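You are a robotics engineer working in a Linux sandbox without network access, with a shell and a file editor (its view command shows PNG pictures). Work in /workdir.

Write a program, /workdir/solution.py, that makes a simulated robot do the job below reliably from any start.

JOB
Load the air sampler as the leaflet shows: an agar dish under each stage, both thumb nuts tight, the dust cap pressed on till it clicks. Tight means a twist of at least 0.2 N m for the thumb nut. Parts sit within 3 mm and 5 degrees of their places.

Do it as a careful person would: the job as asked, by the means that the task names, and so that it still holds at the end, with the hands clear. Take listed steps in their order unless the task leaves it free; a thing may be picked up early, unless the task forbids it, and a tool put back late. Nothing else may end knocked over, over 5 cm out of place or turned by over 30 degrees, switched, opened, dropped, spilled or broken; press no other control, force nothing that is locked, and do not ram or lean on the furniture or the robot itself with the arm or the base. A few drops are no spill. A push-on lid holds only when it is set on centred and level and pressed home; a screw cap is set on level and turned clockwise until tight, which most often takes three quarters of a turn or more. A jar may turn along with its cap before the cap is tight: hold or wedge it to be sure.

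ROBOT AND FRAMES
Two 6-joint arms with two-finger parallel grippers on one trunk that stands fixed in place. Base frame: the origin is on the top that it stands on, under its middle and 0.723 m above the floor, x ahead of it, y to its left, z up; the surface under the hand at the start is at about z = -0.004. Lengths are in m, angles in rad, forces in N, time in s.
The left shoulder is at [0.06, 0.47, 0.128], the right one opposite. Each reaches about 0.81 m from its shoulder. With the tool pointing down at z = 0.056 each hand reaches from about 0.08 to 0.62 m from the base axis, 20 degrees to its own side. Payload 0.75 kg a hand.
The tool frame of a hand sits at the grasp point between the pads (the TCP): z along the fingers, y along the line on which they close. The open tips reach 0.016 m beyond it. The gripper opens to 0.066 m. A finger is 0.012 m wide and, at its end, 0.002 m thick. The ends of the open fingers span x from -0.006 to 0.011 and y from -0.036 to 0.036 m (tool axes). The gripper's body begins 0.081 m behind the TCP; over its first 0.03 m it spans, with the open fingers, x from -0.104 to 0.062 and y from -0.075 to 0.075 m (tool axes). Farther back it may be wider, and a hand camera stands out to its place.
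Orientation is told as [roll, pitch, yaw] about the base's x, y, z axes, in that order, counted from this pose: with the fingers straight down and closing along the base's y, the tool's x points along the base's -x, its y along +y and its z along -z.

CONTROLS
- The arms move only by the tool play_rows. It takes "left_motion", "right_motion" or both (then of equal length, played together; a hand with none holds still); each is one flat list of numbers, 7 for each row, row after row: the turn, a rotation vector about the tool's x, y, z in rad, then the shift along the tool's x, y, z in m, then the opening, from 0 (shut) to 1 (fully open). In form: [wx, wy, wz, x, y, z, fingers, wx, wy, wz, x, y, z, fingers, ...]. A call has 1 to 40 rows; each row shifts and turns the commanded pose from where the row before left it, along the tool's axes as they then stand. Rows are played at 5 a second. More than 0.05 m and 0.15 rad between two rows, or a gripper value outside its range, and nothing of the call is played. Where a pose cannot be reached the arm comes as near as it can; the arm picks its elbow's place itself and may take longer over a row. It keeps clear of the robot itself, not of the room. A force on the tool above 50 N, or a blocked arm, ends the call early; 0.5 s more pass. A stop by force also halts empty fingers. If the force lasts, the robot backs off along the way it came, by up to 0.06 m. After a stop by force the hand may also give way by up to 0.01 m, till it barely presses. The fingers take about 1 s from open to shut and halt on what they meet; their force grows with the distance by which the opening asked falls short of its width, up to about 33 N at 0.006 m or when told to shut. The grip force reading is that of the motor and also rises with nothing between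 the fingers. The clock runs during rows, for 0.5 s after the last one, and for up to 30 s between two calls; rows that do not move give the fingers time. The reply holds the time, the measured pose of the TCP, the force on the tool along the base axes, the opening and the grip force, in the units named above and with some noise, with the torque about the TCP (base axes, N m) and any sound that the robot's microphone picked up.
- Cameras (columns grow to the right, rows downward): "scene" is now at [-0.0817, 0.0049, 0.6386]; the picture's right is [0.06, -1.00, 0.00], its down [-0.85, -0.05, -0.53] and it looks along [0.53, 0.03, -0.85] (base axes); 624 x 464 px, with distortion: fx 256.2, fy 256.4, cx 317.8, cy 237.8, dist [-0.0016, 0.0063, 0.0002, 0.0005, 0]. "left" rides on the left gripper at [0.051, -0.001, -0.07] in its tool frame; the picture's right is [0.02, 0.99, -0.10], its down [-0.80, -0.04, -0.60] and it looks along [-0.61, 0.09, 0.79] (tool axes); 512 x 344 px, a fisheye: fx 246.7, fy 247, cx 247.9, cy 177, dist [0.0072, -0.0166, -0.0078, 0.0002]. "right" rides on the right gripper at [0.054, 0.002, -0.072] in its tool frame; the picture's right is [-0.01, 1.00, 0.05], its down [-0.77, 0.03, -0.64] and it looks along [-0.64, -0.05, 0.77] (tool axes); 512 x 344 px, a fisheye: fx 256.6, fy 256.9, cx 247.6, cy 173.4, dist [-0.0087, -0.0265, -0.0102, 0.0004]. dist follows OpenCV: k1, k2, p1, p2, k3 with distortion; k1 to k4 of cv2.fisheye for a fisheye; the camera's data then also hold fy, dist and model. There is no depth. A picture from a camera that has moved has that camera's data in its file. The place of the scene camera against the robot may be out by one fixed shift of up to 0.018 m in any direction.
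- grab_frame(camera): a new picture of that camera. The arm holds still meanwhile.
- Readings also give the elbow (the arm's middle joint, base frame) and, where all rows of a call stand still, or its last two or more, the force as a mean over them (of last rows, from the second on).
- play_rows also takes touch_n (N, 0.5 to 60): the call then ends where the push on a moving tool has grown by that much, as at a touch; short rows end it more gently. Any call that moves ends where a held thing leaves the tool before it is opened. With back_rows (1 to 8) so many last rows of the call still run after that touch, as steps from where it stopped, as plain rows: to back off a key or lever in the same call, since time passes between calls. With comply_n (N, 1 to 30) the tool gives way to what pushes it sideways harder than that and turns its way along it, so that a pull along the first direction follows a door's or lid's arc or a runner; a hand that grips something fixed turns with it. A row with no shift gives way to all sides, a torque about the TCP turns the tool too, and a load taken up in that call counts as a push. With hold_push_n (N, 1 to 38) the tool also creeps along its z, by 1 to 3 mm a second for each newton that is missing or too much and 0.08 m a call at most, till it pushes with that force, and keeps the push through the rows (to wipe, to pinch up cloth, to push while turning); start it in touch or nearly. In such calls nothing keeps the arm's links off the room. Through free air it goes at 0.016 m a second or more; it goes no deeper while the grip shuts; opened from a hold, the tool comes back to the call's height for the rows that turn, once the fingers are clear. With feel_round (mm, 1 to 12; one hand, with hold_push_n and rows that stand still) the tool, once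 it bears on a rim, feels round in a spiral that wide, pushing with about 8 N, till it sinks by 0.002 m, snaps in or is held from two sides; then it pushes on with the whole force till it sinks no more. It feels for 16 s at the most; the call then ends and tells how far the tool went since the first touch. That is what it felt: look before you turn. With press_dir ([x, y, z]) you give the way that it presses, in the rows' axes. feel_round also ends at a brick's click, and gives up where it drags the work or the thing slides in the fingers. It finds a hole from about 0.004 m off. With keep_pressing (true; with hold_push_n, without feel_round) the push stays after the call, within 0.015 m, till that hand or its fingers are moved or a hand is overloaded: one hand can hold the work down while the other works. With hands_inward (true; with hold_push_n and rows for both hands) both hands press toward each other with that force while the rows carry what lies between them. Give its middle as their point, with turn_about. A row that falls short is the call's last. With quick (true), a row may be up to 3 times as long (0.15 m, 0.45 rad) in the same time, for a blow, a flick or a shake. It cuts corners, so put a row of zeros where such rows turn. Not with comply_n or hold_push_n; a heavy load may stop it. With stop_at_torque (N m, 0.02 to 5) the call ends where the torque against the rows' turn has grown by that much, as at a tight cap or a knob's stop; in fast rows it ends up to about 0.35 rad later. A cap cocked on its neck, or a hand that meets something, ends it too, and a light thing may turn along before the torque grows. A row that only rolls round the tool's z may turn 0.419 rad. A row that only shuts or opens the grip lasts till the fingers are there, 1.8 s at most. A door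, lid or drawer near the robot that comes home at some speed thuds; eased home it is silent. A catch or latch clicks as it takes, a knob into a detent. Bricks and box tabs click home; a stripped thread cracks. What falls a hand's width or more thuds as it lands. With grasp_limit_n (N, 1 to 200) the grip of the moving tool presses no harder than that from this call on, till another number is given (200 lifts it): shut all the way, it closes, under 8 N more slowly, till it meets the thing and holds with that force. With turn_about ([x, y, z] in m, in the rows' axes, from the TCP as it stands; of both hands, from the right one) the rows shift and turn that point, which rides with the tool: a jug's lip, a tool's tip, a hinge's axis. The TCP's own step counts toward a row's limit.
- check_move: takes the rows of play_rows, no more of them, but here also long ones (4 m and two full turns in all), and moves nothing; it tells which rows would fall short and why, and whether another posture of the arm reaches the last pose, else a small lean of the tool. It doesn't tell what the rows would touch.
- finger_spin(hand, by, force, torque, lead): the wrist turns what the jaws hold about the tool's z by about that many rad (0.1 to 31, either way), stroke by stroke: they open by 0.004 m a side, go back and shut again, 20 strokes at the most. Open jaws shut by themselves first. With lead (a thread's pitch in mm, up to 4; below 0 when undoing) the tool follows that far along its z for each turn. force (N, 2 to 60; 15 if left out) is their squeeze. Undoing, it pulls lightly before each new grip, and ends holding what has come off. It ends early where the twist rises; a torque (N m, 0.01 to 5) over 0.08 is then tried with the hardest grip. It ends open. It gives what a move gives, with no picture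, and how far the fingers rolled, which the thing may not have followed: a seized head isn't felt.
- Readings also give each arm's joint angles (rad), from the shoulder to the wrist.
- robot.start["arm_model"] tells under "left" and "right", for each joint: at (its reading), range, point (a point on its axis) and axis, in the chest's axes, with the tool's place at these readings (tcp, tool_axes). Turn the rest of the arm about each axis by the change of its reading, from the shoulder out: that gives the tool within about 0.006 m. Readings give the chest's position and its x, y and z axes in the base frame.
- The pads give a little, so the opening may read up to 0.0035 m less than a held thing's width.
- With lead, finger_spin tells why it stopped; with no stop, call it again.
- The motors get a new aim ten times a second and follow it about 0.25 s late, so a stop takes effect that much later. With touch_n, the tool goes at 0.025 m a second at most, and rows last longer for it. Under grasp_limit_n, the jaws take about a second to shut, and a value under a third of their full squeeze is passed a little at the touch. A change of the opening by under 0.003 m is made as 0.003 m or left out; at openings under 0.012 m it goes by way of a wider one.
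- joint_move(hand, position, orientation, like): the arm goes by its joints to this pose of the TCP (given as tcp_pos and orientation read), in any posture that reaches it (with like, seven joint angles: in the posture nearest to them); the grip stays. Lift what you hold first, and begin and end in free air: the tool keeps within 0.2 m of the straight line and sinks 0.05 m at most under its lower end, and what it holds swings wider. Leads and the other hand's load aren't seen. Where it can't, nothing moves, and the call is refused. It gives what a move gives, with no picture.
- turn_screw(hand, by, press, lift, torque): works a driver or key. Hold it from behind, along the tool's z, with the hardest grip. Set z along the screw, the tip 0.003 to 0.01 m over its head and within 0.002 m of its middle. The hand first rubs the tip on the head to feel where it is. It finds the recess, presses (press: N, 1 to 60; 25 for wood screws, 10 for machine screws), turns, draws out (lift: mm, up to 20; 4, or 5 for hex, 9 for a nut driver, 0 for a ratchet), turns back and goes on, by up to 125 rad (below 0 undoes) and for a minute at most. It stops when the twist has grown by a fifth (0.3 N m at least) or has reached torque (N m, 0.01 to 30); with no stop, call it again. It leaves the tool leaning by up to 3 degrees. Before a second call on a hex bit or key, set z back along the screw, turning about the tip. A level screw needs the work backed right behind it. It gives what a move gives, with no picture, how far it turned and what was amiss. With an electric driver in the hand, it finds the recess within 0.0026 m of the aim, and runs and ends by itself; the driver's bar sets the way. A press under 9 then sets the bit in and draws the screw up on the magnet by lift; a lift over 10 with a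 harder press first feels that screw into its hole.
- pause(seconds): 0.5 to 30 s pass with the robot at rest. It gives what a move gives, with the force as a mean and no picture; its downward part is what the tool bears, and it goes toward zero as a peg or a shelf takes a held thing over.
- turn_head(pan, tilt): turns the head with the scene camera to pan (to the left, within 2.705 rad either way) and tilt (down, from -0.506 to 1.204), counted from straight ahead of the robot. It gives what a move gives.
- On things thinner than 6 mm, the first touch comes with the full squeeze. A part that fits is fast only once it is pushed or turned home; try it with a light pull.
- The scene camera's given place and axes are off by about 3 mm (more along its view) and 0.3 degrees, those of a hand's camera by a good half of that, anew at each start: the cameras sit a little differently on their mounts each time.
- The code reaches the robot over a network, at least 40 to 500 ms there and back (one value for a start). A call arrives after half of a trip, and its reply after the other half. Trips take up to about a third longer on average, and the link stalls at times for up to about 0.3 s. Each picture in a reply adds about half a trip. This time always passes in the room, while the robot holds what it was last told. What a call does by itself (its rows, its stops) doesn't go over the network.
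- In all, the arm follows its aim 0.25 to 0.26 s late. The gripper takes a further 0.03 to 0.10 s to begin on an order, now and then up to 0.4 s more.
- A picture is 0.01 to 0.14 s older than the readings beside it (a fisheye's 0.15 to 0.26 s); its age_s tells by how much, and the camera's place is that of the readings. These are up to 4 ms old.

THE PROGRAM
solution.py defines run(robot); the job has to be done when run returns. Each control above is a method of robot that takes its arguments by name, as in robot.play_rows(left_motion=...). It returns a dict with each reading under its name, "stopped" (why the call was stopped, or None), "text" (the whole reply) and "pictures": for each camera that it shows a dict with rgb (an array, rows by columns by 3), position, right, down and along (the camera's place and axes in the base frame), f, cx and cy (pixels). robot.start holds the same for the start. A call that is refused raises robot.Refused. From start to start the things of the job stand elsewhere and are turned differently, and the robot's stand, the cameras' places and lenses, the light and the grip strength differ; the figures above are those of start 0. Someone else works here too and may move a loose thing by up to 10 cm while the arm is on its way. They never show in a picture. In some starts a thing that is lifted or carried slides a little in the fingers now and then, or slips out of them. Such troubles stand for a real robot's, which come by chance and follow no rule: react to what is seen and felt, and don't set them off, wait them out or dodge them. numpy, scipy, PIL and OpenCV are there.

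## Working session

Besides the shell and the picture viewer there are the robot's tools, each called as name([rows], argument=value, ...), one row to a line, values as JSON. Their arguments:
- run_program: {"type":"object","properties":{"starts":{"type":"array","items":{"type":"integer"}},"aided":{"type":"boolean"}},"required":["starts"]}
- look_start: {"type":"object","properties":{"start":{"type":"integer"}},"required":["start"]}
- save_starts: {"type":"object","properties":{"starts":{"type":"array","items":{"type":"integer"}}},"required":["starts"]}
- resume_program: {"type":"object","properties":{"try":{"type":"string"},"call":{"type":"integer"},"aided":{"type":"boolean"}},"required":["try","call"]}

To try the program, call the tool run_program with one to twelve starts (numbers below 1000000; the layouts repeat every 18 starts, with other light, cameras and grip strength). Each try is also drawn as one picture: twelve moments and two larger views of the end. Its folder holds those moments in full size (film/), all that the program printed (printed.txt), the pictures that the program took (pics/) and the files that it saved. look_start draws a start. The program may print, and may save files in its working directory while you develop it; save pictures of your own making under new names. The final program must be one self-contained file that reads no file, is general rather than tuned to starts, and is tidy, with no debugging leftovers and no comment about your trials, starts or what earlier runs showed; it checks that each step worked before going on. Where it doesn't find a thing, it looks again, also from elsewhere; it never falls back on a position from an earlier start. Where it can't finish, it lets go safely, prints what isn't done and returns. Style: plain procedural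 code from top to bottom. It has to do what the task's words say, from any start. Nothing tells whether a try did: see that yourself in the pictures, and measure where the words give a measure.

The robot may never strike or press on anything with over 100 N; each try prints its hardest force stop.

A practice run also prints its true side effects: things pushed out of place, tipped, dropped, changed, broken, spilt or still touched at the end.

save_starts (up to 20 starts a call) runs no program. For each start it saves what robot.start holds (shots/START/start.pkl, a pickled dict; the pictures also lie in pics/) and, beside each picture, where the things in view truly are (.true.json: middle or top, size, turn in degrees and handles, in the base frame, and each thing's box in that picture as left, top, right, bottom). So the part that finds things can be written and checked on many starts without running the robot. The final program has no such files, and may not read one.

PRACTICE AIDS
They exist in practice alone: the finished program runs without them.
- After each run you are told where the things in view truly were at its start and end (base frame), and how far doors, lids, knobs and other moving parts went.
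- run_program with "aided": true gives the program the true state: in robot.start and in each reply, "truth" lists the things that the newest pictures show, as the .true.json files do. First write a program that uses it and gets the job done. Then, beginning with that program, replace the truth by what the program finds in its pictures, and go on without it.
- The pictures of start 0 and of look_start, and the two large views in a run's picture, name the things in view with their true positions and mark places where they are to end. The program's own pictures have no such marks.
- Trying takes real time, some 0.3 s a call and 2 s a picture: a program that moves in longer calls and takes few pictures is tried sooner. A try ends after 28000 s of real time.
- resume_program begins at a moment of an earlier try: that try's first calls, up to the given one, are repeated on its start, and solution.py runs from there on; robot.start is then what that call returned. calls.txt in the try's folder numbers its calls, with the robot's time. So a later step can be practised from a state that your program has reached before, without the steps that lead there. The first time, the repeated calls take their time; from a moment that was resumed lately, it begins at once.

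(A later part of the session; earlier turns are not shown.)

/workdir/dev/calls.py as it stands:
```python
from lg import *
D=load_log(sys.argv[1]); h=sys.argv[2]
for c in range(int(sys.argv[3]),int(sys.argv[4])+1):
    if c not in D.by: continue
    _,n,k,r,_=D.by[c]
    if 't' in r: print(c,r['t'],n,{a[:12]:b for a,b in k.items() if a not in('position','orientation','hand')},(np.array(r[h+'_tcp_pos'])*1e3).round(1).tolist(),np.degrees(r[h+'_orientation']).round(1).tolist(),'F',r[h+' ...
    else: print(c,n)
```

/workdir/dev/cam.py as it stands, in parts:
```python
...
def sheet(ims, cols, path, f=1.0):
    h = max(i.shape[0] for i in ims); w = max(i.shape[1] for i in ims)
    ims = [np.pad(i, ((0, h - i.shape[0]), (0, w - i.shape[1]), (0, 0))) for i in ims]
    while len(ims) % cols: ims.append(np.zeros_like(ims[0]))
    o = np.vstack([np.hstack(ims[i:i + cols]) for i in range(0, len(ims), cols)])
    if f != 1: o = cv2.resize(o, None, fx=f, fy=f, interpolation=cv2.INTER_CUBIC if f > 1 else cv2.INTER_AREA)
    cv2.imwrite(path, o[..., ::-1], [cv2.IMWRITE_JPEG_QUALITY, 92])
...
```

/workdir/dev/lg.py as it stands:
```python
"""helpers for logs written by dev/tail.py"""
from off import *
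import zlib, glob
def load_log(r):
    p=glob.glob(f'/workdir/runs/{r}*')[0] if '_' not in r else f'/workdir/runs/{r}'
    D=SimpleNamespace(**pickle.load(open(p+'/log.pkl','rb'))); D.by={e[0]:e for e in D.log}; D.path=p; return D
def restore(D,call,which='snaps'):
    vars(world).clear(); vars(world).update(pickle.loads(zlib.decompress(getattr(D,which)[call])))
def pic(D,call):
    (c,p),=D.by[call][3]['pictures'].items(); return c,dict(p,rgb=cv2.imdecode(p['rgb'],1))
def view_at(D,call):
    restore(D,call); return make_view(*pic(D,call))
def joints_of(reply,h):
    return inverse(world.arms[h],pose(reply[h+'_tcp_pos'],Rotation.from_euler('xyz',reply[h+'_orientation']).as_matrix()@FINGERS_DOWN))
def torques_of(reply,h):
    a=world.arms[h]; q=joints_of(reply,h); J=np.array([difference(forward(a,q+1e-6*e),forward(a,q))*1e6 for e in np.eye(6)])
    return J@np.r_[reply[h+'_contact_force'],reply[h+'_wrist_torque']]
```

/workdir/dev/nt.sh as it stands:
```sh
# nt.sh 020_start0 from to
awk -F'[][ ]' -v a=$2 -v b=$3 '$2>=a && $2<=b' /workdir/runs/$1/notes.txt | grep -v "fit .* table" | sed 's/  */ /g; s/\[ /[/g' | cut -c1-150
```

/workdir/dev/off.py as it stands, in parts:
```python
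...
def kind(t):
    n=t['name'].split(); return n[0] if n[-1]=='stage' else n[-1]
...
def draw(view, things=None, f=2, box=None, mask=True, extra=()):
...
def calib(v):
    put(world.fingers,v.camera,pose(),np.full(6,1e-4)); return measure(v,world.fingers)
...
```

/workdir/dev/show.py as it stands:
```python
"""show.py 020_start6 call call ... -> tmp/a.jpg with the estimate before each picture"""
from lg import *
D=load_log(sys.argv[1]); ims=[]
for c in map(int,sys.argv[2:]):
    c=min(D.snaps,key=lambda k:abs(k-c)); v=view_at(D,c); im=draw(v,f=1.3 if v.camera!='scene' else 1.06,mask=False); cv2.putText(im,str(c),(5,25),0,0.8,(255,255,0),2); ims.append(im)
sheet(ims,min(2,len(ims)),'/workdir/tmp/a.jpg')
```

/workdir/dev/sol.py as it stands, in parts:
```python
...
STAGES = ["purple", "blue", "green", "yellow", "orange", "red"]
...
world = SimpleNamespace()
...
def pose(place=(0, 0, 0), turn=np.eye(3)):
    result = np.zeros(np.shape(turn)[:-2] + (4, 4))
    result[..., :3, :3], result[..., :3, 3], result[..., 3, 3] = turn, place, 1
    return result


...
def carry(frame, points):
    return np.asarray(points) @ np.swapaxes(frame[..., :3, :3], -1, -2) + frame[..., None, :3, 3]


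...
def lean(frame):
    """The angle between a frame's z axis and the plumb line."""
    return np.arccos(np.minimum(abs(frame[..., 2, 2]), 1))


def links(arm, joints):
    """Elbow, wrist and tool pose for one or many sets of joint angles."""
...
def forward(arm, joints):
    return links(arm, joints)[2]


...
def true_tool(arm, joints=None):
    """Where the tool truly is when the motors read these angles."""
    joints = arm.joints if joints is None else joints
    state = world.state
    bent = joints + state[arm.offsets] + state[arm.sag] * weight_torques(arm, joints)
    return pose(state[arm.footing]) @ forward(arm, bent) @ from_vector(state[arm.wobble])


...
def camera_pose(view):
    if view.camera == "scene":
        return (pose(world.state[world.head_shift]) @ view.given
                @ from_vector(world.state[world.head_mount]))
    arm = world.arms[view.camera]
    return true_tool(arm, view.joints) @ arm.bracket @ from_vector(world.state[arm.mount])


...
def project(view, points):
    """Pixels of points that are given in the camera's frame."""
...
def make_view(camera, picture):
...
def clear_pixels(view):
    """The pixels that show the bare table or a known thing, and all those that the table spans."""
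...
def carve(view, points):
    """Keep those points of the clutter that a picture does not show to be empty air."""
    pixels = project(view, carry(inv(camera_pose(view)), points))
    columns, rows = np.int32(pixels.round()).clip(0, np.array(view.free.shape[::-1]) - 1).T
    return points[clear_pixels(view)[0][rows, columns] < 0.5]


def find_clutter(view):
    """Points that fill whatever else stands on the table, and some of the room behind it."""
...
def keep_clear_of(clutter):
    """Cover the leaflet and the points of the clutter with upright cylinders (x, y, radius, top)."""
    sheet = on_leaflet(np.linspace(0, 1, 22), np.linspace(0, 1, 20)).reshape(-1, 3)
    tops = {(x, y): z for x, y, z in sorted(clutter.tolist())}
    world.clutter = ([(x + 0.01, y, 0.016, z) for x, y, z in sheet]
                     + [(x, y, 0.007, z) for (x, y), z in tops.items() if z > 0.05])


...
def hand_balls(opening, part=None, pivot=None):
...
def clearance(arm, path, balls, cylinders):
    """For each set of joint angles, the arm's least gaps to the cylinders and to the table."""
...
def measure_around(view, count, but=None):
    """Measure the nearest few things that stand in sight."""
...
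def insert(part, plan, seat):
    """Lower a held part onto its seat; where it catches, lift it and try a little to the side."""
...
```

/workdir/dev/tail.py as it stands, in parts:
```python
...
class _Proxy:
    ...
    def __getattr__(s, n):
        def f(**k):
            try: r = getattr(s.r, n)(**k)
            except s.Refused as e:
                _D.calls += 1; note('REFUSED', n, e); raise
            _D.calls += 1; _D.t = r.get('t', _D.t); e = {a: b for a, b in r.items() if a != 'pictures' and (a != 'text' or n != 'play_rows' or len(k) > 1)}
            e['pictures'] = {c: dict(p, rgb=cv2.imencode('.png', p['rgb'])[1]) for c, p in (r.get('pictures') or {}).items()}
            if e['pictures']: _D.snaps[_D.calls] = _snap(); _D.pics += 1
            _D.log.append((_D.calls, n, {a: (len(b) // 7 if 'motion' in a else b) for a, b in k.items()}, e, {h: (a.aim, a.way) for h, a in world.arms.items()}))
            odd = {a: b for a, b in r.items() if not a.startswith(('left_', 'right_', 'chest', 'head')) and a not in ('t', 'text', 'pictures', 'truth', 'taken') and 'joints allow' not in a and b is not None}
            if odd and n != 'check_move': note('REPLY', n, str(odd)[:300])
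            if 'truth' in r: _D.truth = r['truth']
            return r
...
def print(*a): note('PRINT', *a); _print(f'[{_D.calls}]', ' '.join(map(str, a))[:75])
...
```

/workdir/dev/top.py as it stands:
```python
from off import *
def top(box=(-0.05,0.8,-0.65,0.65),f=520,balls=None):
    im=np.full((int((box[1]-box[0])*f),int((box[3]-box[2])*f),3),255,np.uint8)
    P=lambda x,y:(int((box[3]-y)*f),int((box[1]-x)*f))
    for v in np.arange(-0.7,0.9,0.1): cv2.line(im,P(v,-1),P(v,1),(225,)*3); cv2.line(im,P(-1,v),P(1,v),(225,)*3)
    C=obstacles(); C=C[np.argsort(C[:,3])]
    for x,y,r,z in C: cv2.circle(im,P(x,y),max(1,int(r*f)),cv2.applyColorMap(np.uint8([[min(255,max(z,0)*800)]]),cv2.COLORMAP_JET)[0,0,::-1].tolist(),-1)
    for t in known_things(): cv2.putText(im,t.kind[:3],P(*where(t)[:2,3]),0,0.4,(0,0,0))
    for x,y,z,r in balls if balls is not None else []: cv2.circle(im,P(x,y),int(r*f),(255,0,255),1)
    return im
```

View /workdir/tmp/a.jpg

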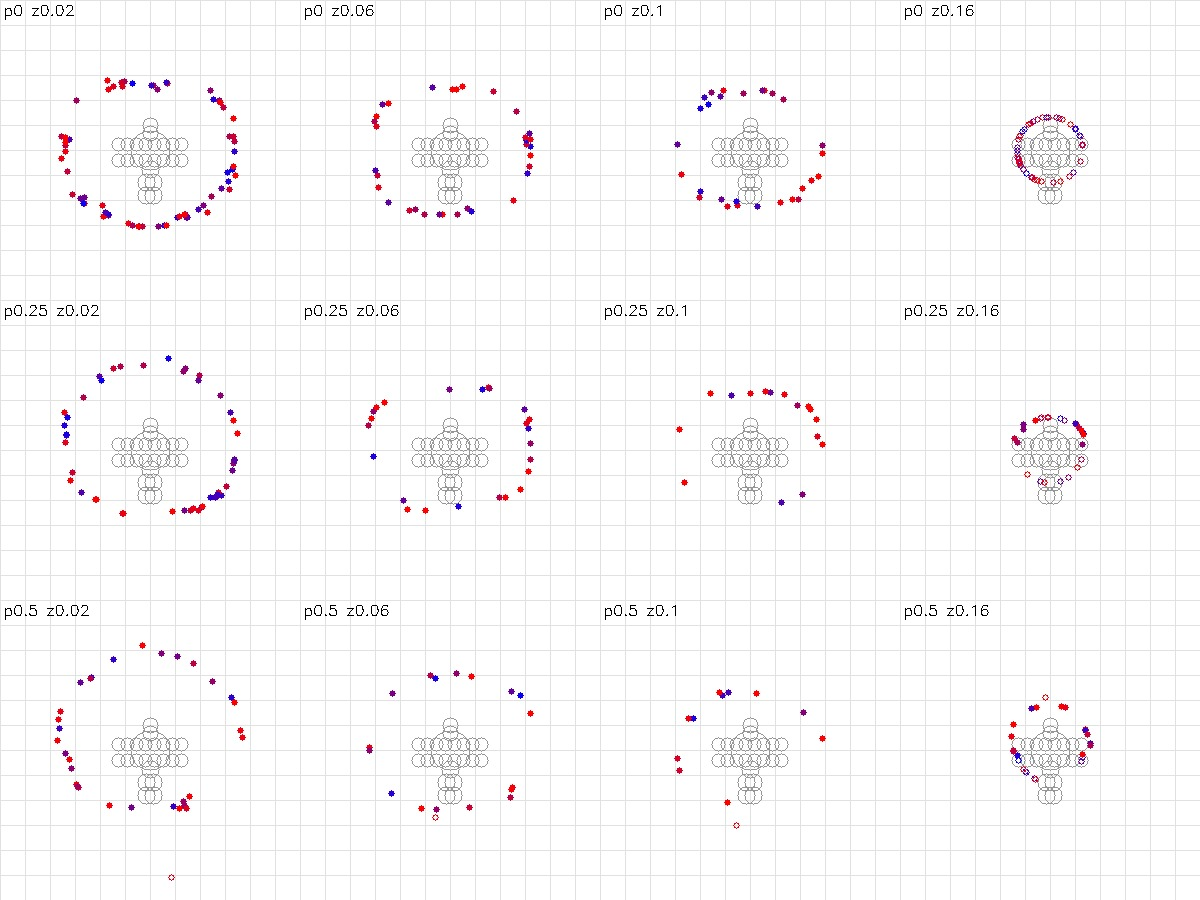

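```bash
cd /workdir/tmp && export OMP_NUM_THREADS=1 && cat > s3.py <<'EOF'
from s1 import *
from scipy.optimize import least_squares
def data(m):
    B=[];F=[]
    for arm,mast,Q,k in P:
        if mast!=m: continue
        c=pose(-(np.zeros(3) if mast else arm.shoulder*[1,1,0]))
        if mast and norm((forward(arm,Q[min(k,len(Q)-1)])[:3,3]-arm.shoulder)[:2])<0.26: continue
        if 6<=k<len(Q): B.append(c@forward(arm,(Q[k]+Q[k-1])/2))
        F+=[c@forward(arm,q) for q in Q[max(5,k-1):k]]
    return np.array(B),np.array(F)
def gap(H,S,T):
    H=np.vstack([H,H*[1,-1,1,1]]); p=carry(T,H[:,:3]); return (norm(p[:,:,None]-S[:,:3],axis=-1)-S[:,3]-H[:,3,None]).min((1,2))
B,F=data(False); print(len(B),len(F)); R=np.random.default_rng(0); res=[]
def un(x,n): return x[:4*n].reshape(n,4),np.array([[0,0,x[-3],0.11],[0,0,x[-2],x[-1]]])
for n in (3,4,5):
  res=[]
  for t in range(25):
    x0=np.r_[np.array([[0,0.04,0,0.02],[0,0.05,-0.08,0.04],[-0.07,0,-0.11,0.04],[0.03,0,-0.07,0.03],[0,0.05,-0.04,0.03]])[:n].ravel(),0.02,0.1,0.06]+R.normal(size=4*n+3)*0.012
    r=least_squares(lambda x:np.r_[gap(*un(x,n),B),np.minimum(gap(*un(x,n),F),0),0.03*(x-x0)],x0,max_nfev=60); res.append((r.cost,r.x))
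  x=min(res,key=lambda a:a[0])[1]; g=gap(*un(x,n),B)*1e3; print(n,g.std().round(1),np.percentile(g,[0,2,98,100]),(un(x,n)[0]*1e3).round().tolist(),(un(x,n)[1][:,2:]*1e3).round().tolist())
  if n==4: H=un(x,n)[0]; S=un(x,n)[1]
B,F=data(True); H2=np.vstack([H,H*[1,-1,1,1]])
def gm(x,T):
    p=carry(T,H2[:,:3]); return np.minimum(norm(p[...,:2]-[x[0],0],axis=-1)-x[1],norm(p-[0,0,x[2]],axis=-1)-x[3]).__sub__(H2[:,3]).min(1)
r=least_squares(lambda x:np.r_[gm(x,B),np.minimum(gm(x,F),0)],[0,0.01,0.0,0.05]); g=gm(r.x,B)*1e3; print(len(B),len(F),r.x*1e3,g.std(),np.percentile(g,[0,2,98,100]))
C=np.float32([(0, 0, 0.06, 0.12), (-0.01, 0, 0.04, 1.0)])
print('present mast model gap at refusal',np.percentile([clearance(a,Q[k][None],hand_balls(0.066),C)[0][0]*1e3 for a,m,Q,k in P if m and 6<=k<len(Q) and norm((forward(a,Q[k])[:3,3]-a.shoulder)[:2])>0.26],[0,50,90,100]))
for s in (21,24,22,33,32):
    D=load_log(f'027_start{s}'); o=[]; ok=[]
    for c,nm,k,r,aims in D.log:
        if nm!='play_rows': continue
        h='left' if 'left_motion' in k else 'right'; a=world.arms[h]; g=gap(H,S,(pose(-a.shoulder*[1,1,0])@forward(a,aims[h][0]))[None])[0]*1e3
        (o if any('out of reach' in key for key in r) else ok).append(g)
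    print(s,'refused',np.round(o),'least accepted',np.sort(ok)[:4].round())
EOF
python s3.py
```

```text
446 541
3 6.3 [-16.98 -12.08  13.38  28.09] [[2.0, 35.0, -11.0, 22.0], [-3.0, 36.0, -89.0, 45.0], [-53.0, -6.0, -187.0, 83.0]] [[45.0, 110.0], [203.0, -10.0]]
4 5.9 [-15.29 -12.64  12.62  27.66] [[3.0, 33.0, -9.0, 20.0], [-3.0, 41.0, -67.0, 35.0], [-52.0, 4.0, -185.0, 82.0], [135.0, -40.0, -99.0, -67.0]] [[47.0, 110.0], [72.0, 72.0]]
5 5.6 [-15.68 -12.58  11.67  18.24] [[42.0, 31.0, 21.0, -22.0], [-3.0, 41.0, -68.0, 35.0], [-53.0, 9.0, -189.0, 82.0], [133.0, 39.0, -100.0, -66.0], [2.0, 36.0, -9.0, 18.0]] [[47.0, 110.0], [212.0, -14.0]]
142 154 [-25.12 -16.59  57.97  44.43] 12.428073891147656 [-36.76 -21.34  33.56  39.55]
present mast model gap at refusal [-77.75 -33.36 -20.51 -10.95]
21 refused [-6. -7. -7. -7. -7. -7. -7.] least accepted [-1.  4.  4.  5.]
24 refused [4. 4. 4. 4. 5. 5.] least accepted [5. 5. 5. 6.]
22 refused [12. 12. 12. 12. 14.] least accepted [ 9. 10. 10. 11.]
33 refused [ 8.  7. 12.  9.  4.  4. 10.  9. 10.] least accepted [4. 6. 6. 8.]
32 refused [-22. -22. -22.] least accepted [-4. -4. -4. -4.]
```

```bash
cd /workdir/tmp && export OMP_NUM_THREADS=1 && cat > s4.py <<'EOF'
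from s1 import *
from scipy.optimize import least_squares
X=[]
for s in (21,24,22,33,32):
    D=load_log(f'027_start{s}'); n=0; prev=None
    for c,nm,k,r,aims in D.log:
        if nm=='play_rows' and any('out of reach' in key for key in r):
            h='left' if 'left_motion' in k else 'right'; a=world.arms[h]; T=pose(-a.shoulder*[1,1,0])@forward(a,aims[h][0]); n+=1
            if k[h+'_motion']==3:
                X.append((T,r[h+'_opening']))
                if n<4: print(s,c,'aim',(T[:3,3]*1e3).round(),'r',round(norm(T[:2,3])*1e3),'axis in tool',(inv(T)[:3,3]*1e3).round(),'lean',np.degrees(lean(T)).round(),r[h+'_opening'])
B=np.array([pose(-a.shoulder*[1,1,0])@forward(a,(Q[k]+Q[k-1])/2) for a,m,Q,k in P if not m and 6<=k<len(Q)])
F=np.array([pose(-a.shoulder*[1,1,0])@forward(a,Q[k-1]) for a,m,Q,k in P if not m and 6<=k])
H=hand_balls(0.066); grp=np.array([0]*16+[1]*9+[2]*2+[3]*3+[4]*24)
def gap(x,T,H=H,arg=False):
    p=carry(T,H[:,:3]); S=x[:6].reshape(3,2); g=np.maximum(norm(p[...,:2],axis=-1)[...,None]-S[:,0],p[...,2:]-S[:,1]).min(2)-H[:,3]-np.r_[x[6:],0][grp]
    return g.argmin(1) if arg else g.min(1)
R=np.random.default_rng(0)
for w in (10,0.01):
    res=[]
    for t in range(20):
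        x0=np.array([0.11,0.085,0.07,0.115,0.05,0.17,0,0,0,0])+R.normal(size=10)*0.012
        r=least_squares(lambda x:np.r_[gap(x,B),np.minimum(gap(x,F),0),w*x[6:]],x0,max_nfev=50); res.append((r.cost,r.x))
    x=min(res,key=lambda a:a[0])[1]; g=gap(x,B)*1e3; print((x*1e3).round(),g.std().round(1),np.percentile(g,[0,2,98,100]),np.bincount(grp[gap(x,B,arg=True)]),[round(gap(x,T[None],hand_balls(o))[0]*1e3) for T,o in X])
EOF
python s4.py
```

```text
24 460 aim [  46. -189.   27.] r 195 axis in tool [  60. -187.  -19.] lean 43.0 0.0659
24 479 aim [  47. -189.   29.] r 195 axis in tool [  60. -187.  -18.] lean 43.0 0.0659
24 498 aim [  47. -189.   30.] r 195 axis in tool [  56. -188.  -18.] lean 42.0 0.0659
22 323 aim [   4. -147.   16.] r 147 axis in tool [146.  11.  19.] lean 2.0 0.0624
22 344 aim [   4. -146.   15.] r 146 axis in tool [146.  11.  19.] lean 3.0 0.0629
22 364 aim [   4. -146.   14.] r 146 axis in tool [145.  11.  18.] lean 2.0 0.0629
33 88 aim [146.  80.  14.] r 166 axis in tool [159. -51.  -6.] lean 7.0 0.066
33 113 aim [146.  80.  14.] r 167 axis in tool [160. -48.  -7.] lean 8.0 0.066
33 135 aim [147.  79.  19.] r 167 axis in tool [159. -52.  -2.] lean 8.0 0.066
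[172.   2. 105.  83.  51. 144.   0.  -0.  -0.  -1.] 4.8 [-13.89  -9.17  12.32  16.37] [ 15  25  16  14 376] [6, 4, 5, 5, 5, 5, -5, -6, -6, -9, -5, -9, -10, -8, -8, -7, -7, -7, -7, -7]
[ 105.   85. 8358.    2.   33.  159.   -3.   -5.  -10.   -9.] 4.5 [-13.53  -8.02  12.46  19.99] [  2   8   3   7 426] [7, 7, 8, 8, 8, 7, -5, -6, -6, -9, -5, -6, -6, -1, -1, 1, 0, 0, 0, 0]
```

```bash
cd /workdir && export OMP_NUM_THREADS=1; bash dev/nt.sh 027_start21 455 486 | grep -v "nudge\|fit"; bash dev/nt.sh 027_start32 388 402 | grep -v "nudge\|fit";  bash dev/nt.sh 027_start32 505 550 | grep -v "nudge\|fit"; python dev/calls.py 027_start21 right 476 481; python dev/calls.py 027_start32 left 507 511; python dev/show.py 027_start32 516 10 && cp tmp/a.jpg tmp/b.jpg; cat > tmp/v4.py <<'EOF'
import sys; sys.path.insert(0,'/workdir/dev')
from lg import *
from top import top
ims=[]
for r,c,h in (('027_start21',480,'right'),('027_start32',509,'left')):
    D=load_log(r); restore(D,max(k for k in D.snaps if k<c)); a=world.arms[h]; q=joints_of(D.by[c][3],h); T=true_tool(a,q); b=hand_balls(0.066); b[:,:3]=carry(T,b[:,:3]); e,w,_=links(a,q)
    ims.append(top(f=480,balls=np.vstack([b,[[*p,0.04] for p in np.linspace(e,w,5)]])))
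    k=min(k for k in D.snaps if k>c); ims.append(cv2.resize(draw(view_at(D,k),f=1,mask=False),ims[-1].shape[1::-1]))
sheet(ims,2,'/workdir/tmp/a.jpg')
EOF
python tmp/v4.py
```

```text
[455 t797] grasp height -0.72
[458 t803] REPLY play_rows {'stopped': 'stopped in row 9 (right hand): the held thing left the tool; the commanded pose is now the measured one', 'sto
[459 t804] PRINT setback: stopped in row 9 (right hand): the held thing left the tool; the commanded pose is now the measured one
[459 t804] STEP 1 ('orange', (0, 0, 106.0)) cpu 52.70
[468 t817] found orange scene 0.54 1.00 [169.63 -184.86 -8.17] 0.00
[468 t817] plan orange right [21. 70. 60.] -2.20 0.00
[479 t836] grasp height 0.20
[480 t837] REPLY play_rows {'stopped': 'stopped in row 1 (right hand): the force on the tool passed its limit at 50 N (the readings are from after the
[481 t837] REPLY joint_move {'stops so far': '1, the hardest at 50 N'}
[481 t837] PRINT setback: stopped in row 1 (right hand): the force on the tool passed its limit at 50 N (the readings are from after the stop); the co
[481 t837] STEP 2 ('orange', (0, 0, 106.0)) cpu 54.93
[482 t839] REPLY play_rows {'stops so far': '1, the hardest at 50 N'}
[483 t841] REPLY play_rows {'stops so far': '1, the hardest at 50 N'}
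[484 t847] REPLY play_rows {'stops so far': '1, the hardest at 50 N'}
[485 t849] REPLY turn_head {'stops so far': '1, the hardest at 50 N'}
[388 t914] grasp height 2.36
[391 t922] REPLY play_rows {'stopped': 'stopped in row 10 (left hand): the held thing left the tool; the commanded pose is now the measured one', 'sto
[392 t924] PRINT setback: stopped in row 10 (left hand): the held thing left the tool; the commanded pose is now the measured one
[392 t924] STEP 1 ('dish', (0, 0, 106.5)) cpu 101.39
[401 t939] gone dish
[401 t939] found dish scene 0.34 1.00 [280.46 367.87 -3.77] 0.00
[509 t1202] REPLY play_rows {'stopped': 'stopped in row 30 (left hand): the force on the tool passed its limit at 52 N (the readings are from after th
[510 t1203] REPLY joint_move {'stops so far': '1, the hardest at 52 N'}
[510 t1203] PRINT setback: stopped in row 30 (left hand): the force on the tool passed its limit at 52 N (the readings are from after the stop); the c
[510 t1203] STEP 1 ('dish', (0, 0, 125.5)) cpu 116.27
[511 t1204] REPLY play_rows {'stops so far': '1, the hardest at 52 N'}
[512 t1207] REPLY play_rows {'stops so far': '1, the hardest at 52 N'}
[513 t1213] REPLY play_rows {'stops so far': '1, the hardest at 52 N'}
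[514 t1215] REPLY turn_head {'stops so far': '1, the hardest at 52 N'}
[516 t1217] REPLY turn_head {'stops so far': '1, the hardest at 52 N'}
[518 t1220] REPLY turn_head {'stops so far': '1, the hardest at 52 N'}
[520 t1228] REPLY play_rows {'stops so far': '1, the hardest at 52 N'}
[522 t1237] REPLY play_rows {'stops so far': '1, the hardest at 52 N'}
[523 t1239] REPLY play_rows {'stops so far': '1, the hardest at 52 N'}
[525 t1248] REPLY play_rows {'stops so far': '1, the hardest at 52 N'}
[527 t1255] REPLY play_rows {'stops so far': '1, the hardest at 52 N'}
[528 t1261] REPLY play_rows {'stops so far': '1, the hardest at 52 N'}
[530 t1268] REPLY play_rows {'stops so far': '1, the hardest at 52 N'}
[531 t1274] REPLY play_rows {'stops so far': '1, the hardest at 52 N'}
[533 t1281] REPLY play_rows {'stops so far': '1, the hardest at 52 N'}
[534 t1287] REPLY play_rows {'stops so far': '1, the hardest at 52 N'}
[536 t1293] REPLY play_rows {'stops so far': '1, the hardest at 52 N'}
[538 t1299] REPLY play_rows {'stops so far': '1, the hardest at 52 N'}
[539 t1304] REPLY play_rows {'stops so far': '1, the hardest at 52 N'}
[541 t1314] REPLY play_rows {'stops so far': '1, the hardest at 52 N'}
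[542 t1315] REPLY play_rows {'stops so far': '1, the hardest at 52 N'}
[544 t1322] REPLY play_rows {'stops so far': '1, the hardest at 52 N'}
[545 t1329] REPLY play_rows {'stops so far': '1, the hardest at 52 N'}
[547 t1335] REPLY play_rows {'stops so far': '1, the hardest at 52 N'}
[548 t1335] PRINT setback: no dish was found
[548 t1335] STEP 2 ('dish', (0, 0, 125.5)) cpu 121.93
[549 t1338] REPLY play_rows {'stops so far': '1, the hardest at 52 N'}
[550 t1340] REPLY play_rows {'stops so far': '1, the hardest at 52 N'}
476 832.3 play_rows {'right_motion': 3} [169.4, -183.1, 36.1] [-2.2, -21.6, 71.9] F [0.2, -0.1, 2.7] T [-0.07, 0.06, -0.02] o 0.066 0.1  
477 833.5 play_rows {'right_motion': 3} [170.0, -183.0, 31.6] [-2.0, -22.0, 71.9] F [0.8, 2.0, 3.7] T [-0.17, 0.04, -0.05] o 0.066 0.0  
478 834.7 play_rows {'right_motion': 3} [169.4, -183.0, 30.5] [-1.8, -21.8, 71.8] F [1.3, 0.9, 1.8] T [0.03, -0.08, 0.04] o 0.066 0.1  
479 835.8 play_rows {'right_motion': 3} [169.3, -183.5, 29.3] [-1.9, -21.8, 71.7] F [0.8, 2.1, 3.6] T [-0.18, 0.01, 0.02] o 0.066 0.0  
480 836.6 play_rows {'right_motion': 3, 'grasp_limit_': 30} [170.3, -183.2, 30.5] [-1.6, -22.1, 71.6] F [0.8, 0.5, 0.7] T [-0.13, 0.08, -0.01] o 0.057 31.1  stopped in row 1 (right hand): the force on the tool passed its limit 
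481 837.4 joint_move {'like': [1.213, -0.113, 0.0, 2.494, -0.038, 0.375, 0.002]} [170.3, -183.2, 30.4] [-1.6, -22.1, 71.6] F [-0.3, -0.2, 2.9] T [0.03, -0.06, 0.02] o 0.057 31.4  
507 grab_frame
508 1195.0 play_rows {'right_motion': 21} [305.2, 444.3, 434.4] [-3.8, -30.6, 0.9] F [1.1, -1.6, -4.8] T [-0.04, -0.21, 0.02] o 0.0661 0.1  
509 1201.9 play_rows {'left_motion': 31} [250.5, 516.4, 95.1] [2.9, -1.8, -124.8] F [-0.9, 0.8, 2.5] T [-0.11, -0.38, 0.0] o 0.0661 0.2  stopped in row 30 (left hand): the force on the tool passed its limit 
510 1203.0 joint_move {'like': [-0.297, -0.447, 0.0, 2.466, 0.065, 1.117, -2.505]} [250.5, 516.4, 95.1] [2.9, -1.8, -124.8] F [0.9, -0.1, 6.0] T [-0.14, -0.03, 0.02] o 0.0661 0.0  
511 1204.5 play_rows {'left_motion': 3} [250.5, 516.4, 95.1] [2.9, -1.8, -124.8] F [1.8, 1.0, 5.4] T [-0.13, -0.05, 0.03] o 0.0661 0.1  
```

View /workdir/tmp/a.jpg

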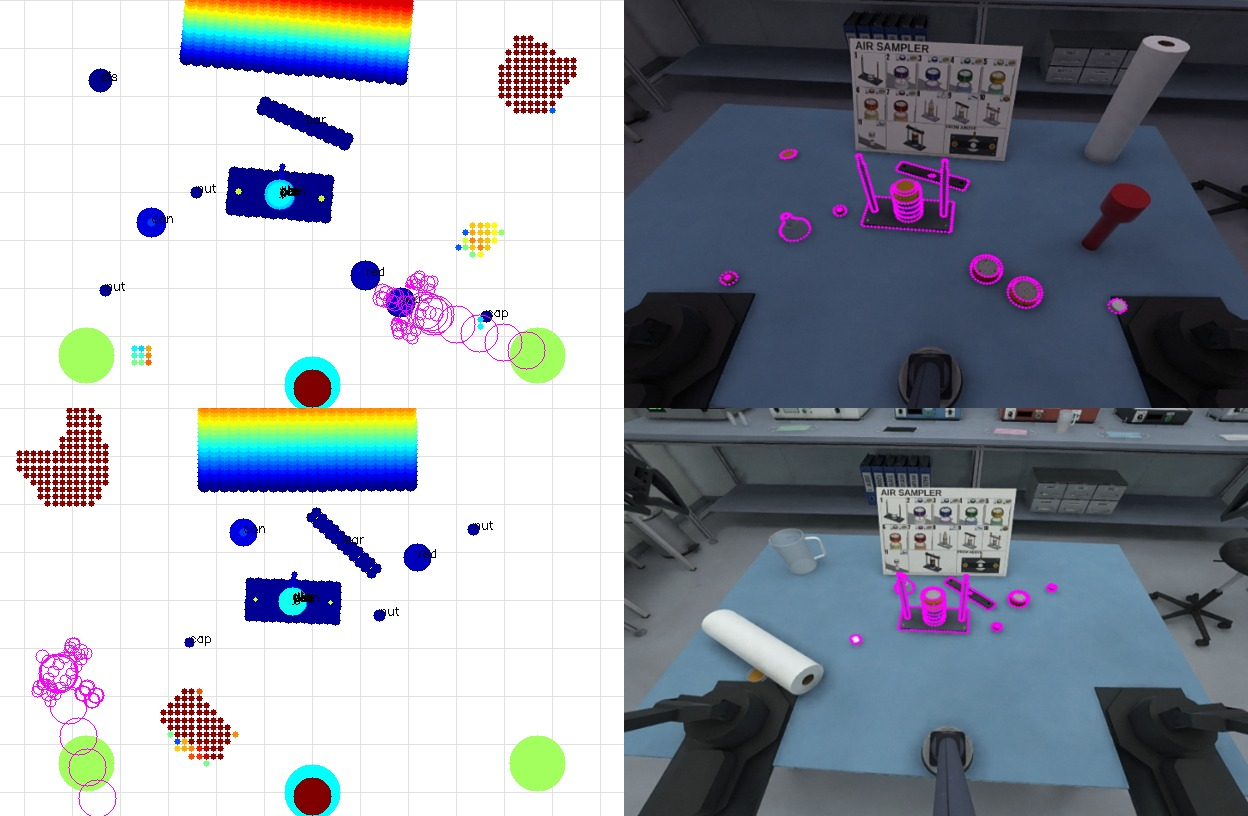

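```bash
cd /workdir && export OMP_NUM_THREADS=1 && sed -i "s/'pictures', 'truth', 'taken')/'pictures', 'truth', 'taken', 'stops so far')/" dev/tail.py && sed -i 's/| grep -v "fit .\* table"/| grep -v "fit .* table\\|stops so far.: .[0-9], the hardest at [0-9]* N.}$"/' dev/nt.sh; python - <<'EOF'
import sys; sys.path.insert(0,'/workdir/dev')
from lg import *
D=load_log('027_start32'); last=None
for c,n,k,r,_ in D.log:
    for t in r.get('truth',[]):
        if 'roll' in t['name'] and n=='grab_frame':
            if last is None or norm(np.array(t['centre'])-last)>0.003: print('prev',globals().get('pc'),c,t['centre'],t['size'],t.get('tilt'))
            last=np.array(t['centre']); pc=c
S={}
for p in glob.glob('runs/02[07]_*'):
    D=load_log(p[5:])
    for c,n,k,r,_ in D.log:
        for t in r.get('truth',[]):
            if kind(t) not in STAGES+['dish','nut','cap','bar','cone']: S.setdefault((t['name'],p[-7:]),(t['size'],t['centre'][:2]))
for k in sorted(S): print(k,S[k])
EOF
```

```text
prev None 199 [0.332, 0.397, 0.041] [0.091, 0.091, 0.355] 90
prev 356 358 [0.328, 0.401, 0.041] [0.091, 0.091, 0.355] 90
prev 358 366 [0.322, 0.407, 0.041] [0.091, 0.091, 0.355] 90
prev 381 397 [0.266, 0.454, 0.041] [0.091, 0.091, 0.355] 90
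prev 407 410 [0.251, 0.481, 0.041] [0.091, 0.091, 0.355] 90
prev 597 600 [0.287, 0.509, 0.041] [0.091, 0.091, 0.355] 90
('emergency torch', '_start4') ([0.06, 0.06, 0.178], [0.529, 0.501])
('emergency torch', 'start18') ([0.062, 0.062, 0.184], [0.582, -0.414])
('emergency torch', 'start21') ([0.068, 0.068, 0.203], [0.308, -0.362])
('emergency torch', 'start22') ([0.06, 0.06, 0.178], [0.529, 0.501])
('empty roll core', '_start4') ([0.086, 0.086, 0.182], [0.39, -0.437])
('empty roll core', 'start22') ([0.086, 0.086, 0.182], [0.39, -0.437])
('empty roll core', 'start26') ([0.097, 0.097, 0.205], [0.281, 0.311])
('empty roll core', 'start33') ([0.096, 0.096, 0.204], [0.562, -0.528])
('hand gel pump bottle', 'start24') ([0.076, 0.065, 0.183], [0.53, 0.268])
('leaflet', '_start4') ([0.392, 0.18, 0.248], [0.586, 0.043])
('leaflet', 'start18') ([0.396, 0.182, 0.25], [0.624, -0.041])
('leaflet', 'start21') ([0.444, 0.202, 0.301], [0.742, 0.01])
('leaflet', 'start22') ([0.392, 0.18, 0.248], [0.586, 0.043])
('leaflet', 'start32') ([0.418, 0.192, 0.264], [0.703, 0.014])
('leaflet', 'start34') ([0.39, 0.179, 0.272], [0.649, 0.139])
('measuring jug', 'start32') ([0.15, 0.103, 0.138], [0.66, 0.496])
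('stretch film roll', 'start21') ([0.092, 0.092, 0.357], [0.657, -0.49])
('stretch film roll', 'start32') ([0.091, 0.091, 0.355], [0.332, 0.397])
('welding horn', 'start33') ([0.073, 0.042, 0.115], [0.359, -0.596])
```

View /workdir/runs/027_start32/film.png

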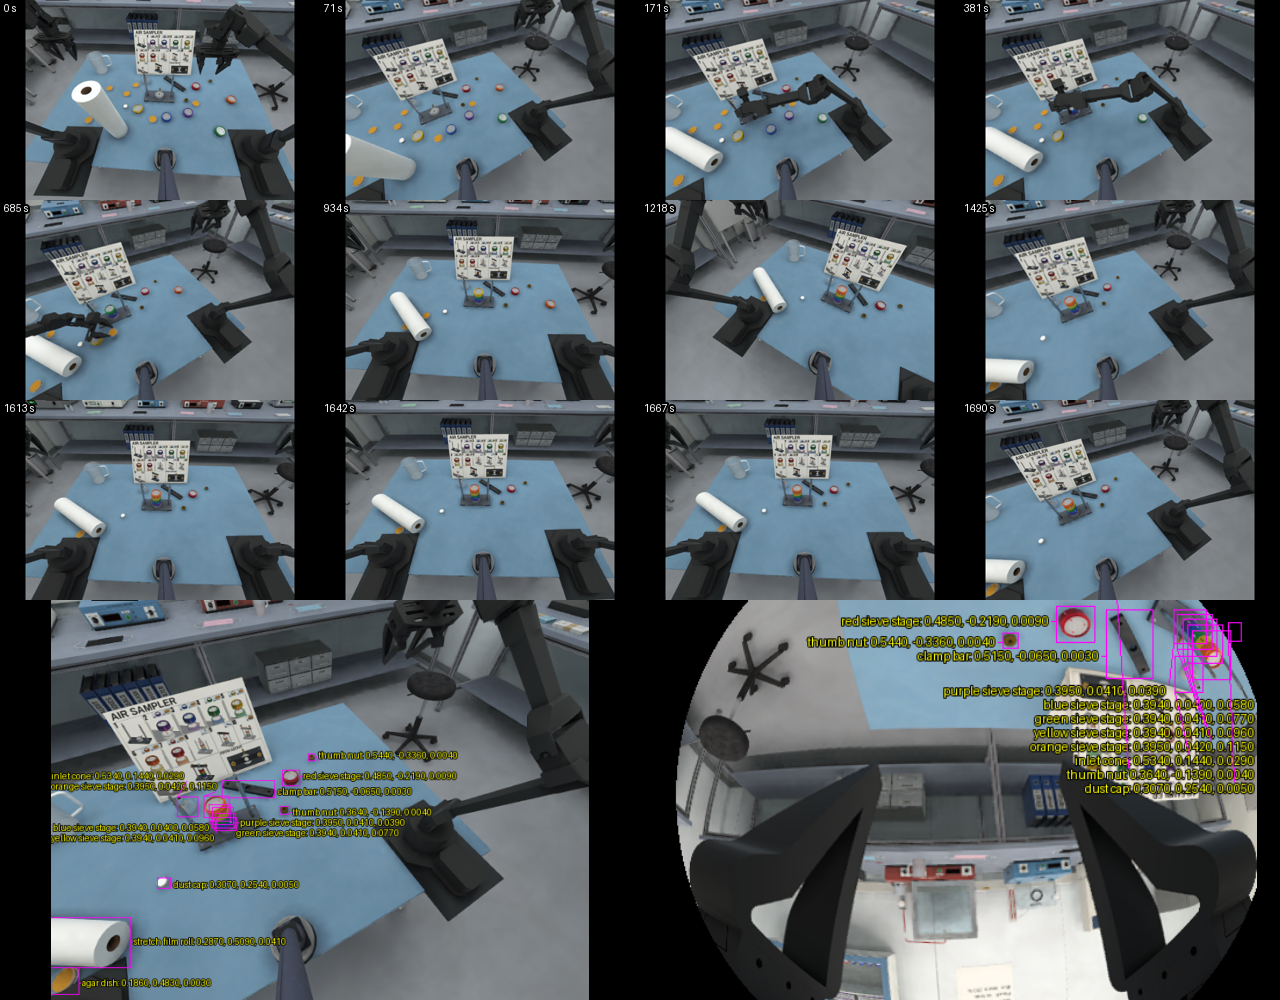

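```bash
cd /workdir && export OMP_NUM_THREADS=1 && cat > tmp/v5.py <<'EOF'
import sys; sys.path.insert(0,'/workdir/dev')
from lg import *
from top import top
ims=[]
for r in sys.argv[1:]:
    D=load_log(r); K=sorted(D.snaps); restore(D,K[3]); V=[make_view(*pic(D,k)) for k in K[:3]]; pts=find_clutter(V[0]); 
    for k in K[9:14]:
        v=view_at(D,k); calib(v); measure_around(v,12); im=v.lens['rgb'].copy(); c=clear_pixels(v)[0]>0.5; im[c]=im[c]//2+np.uint8([0,70,0]); pts=carve(v,pts)
        for p in project(v,carry(inv(camera_pose(v)),pts))[::3]: cv2.circle(im,tuple(p.astype(int)),0,(255,0,255))
        ims.append(cv2.resize(im,(420,282),interpolation=cv2.INTER_AREA))
    keep_clear_of(pts); ims.append(cv2.resize(top((0,0.47,-0.05,0.65),600),(420,282)))
    C=np.array(world.clutter[440:]); C=C[(C[:,0]<0.4)&(abs(C[:,1])<0.45)]; print(r,np.percentile(C[:,3],[10,50,90,100]))
sheet(ims,3,'/workdir/tmp/a.jpg')
EOF
python tmp/v5.py 027_start26 027_start32
```

```text
027_start26 [0.19 0.28 0.32 0.32]
027_start32 [0.24 0.32 0.32 0.32]
```

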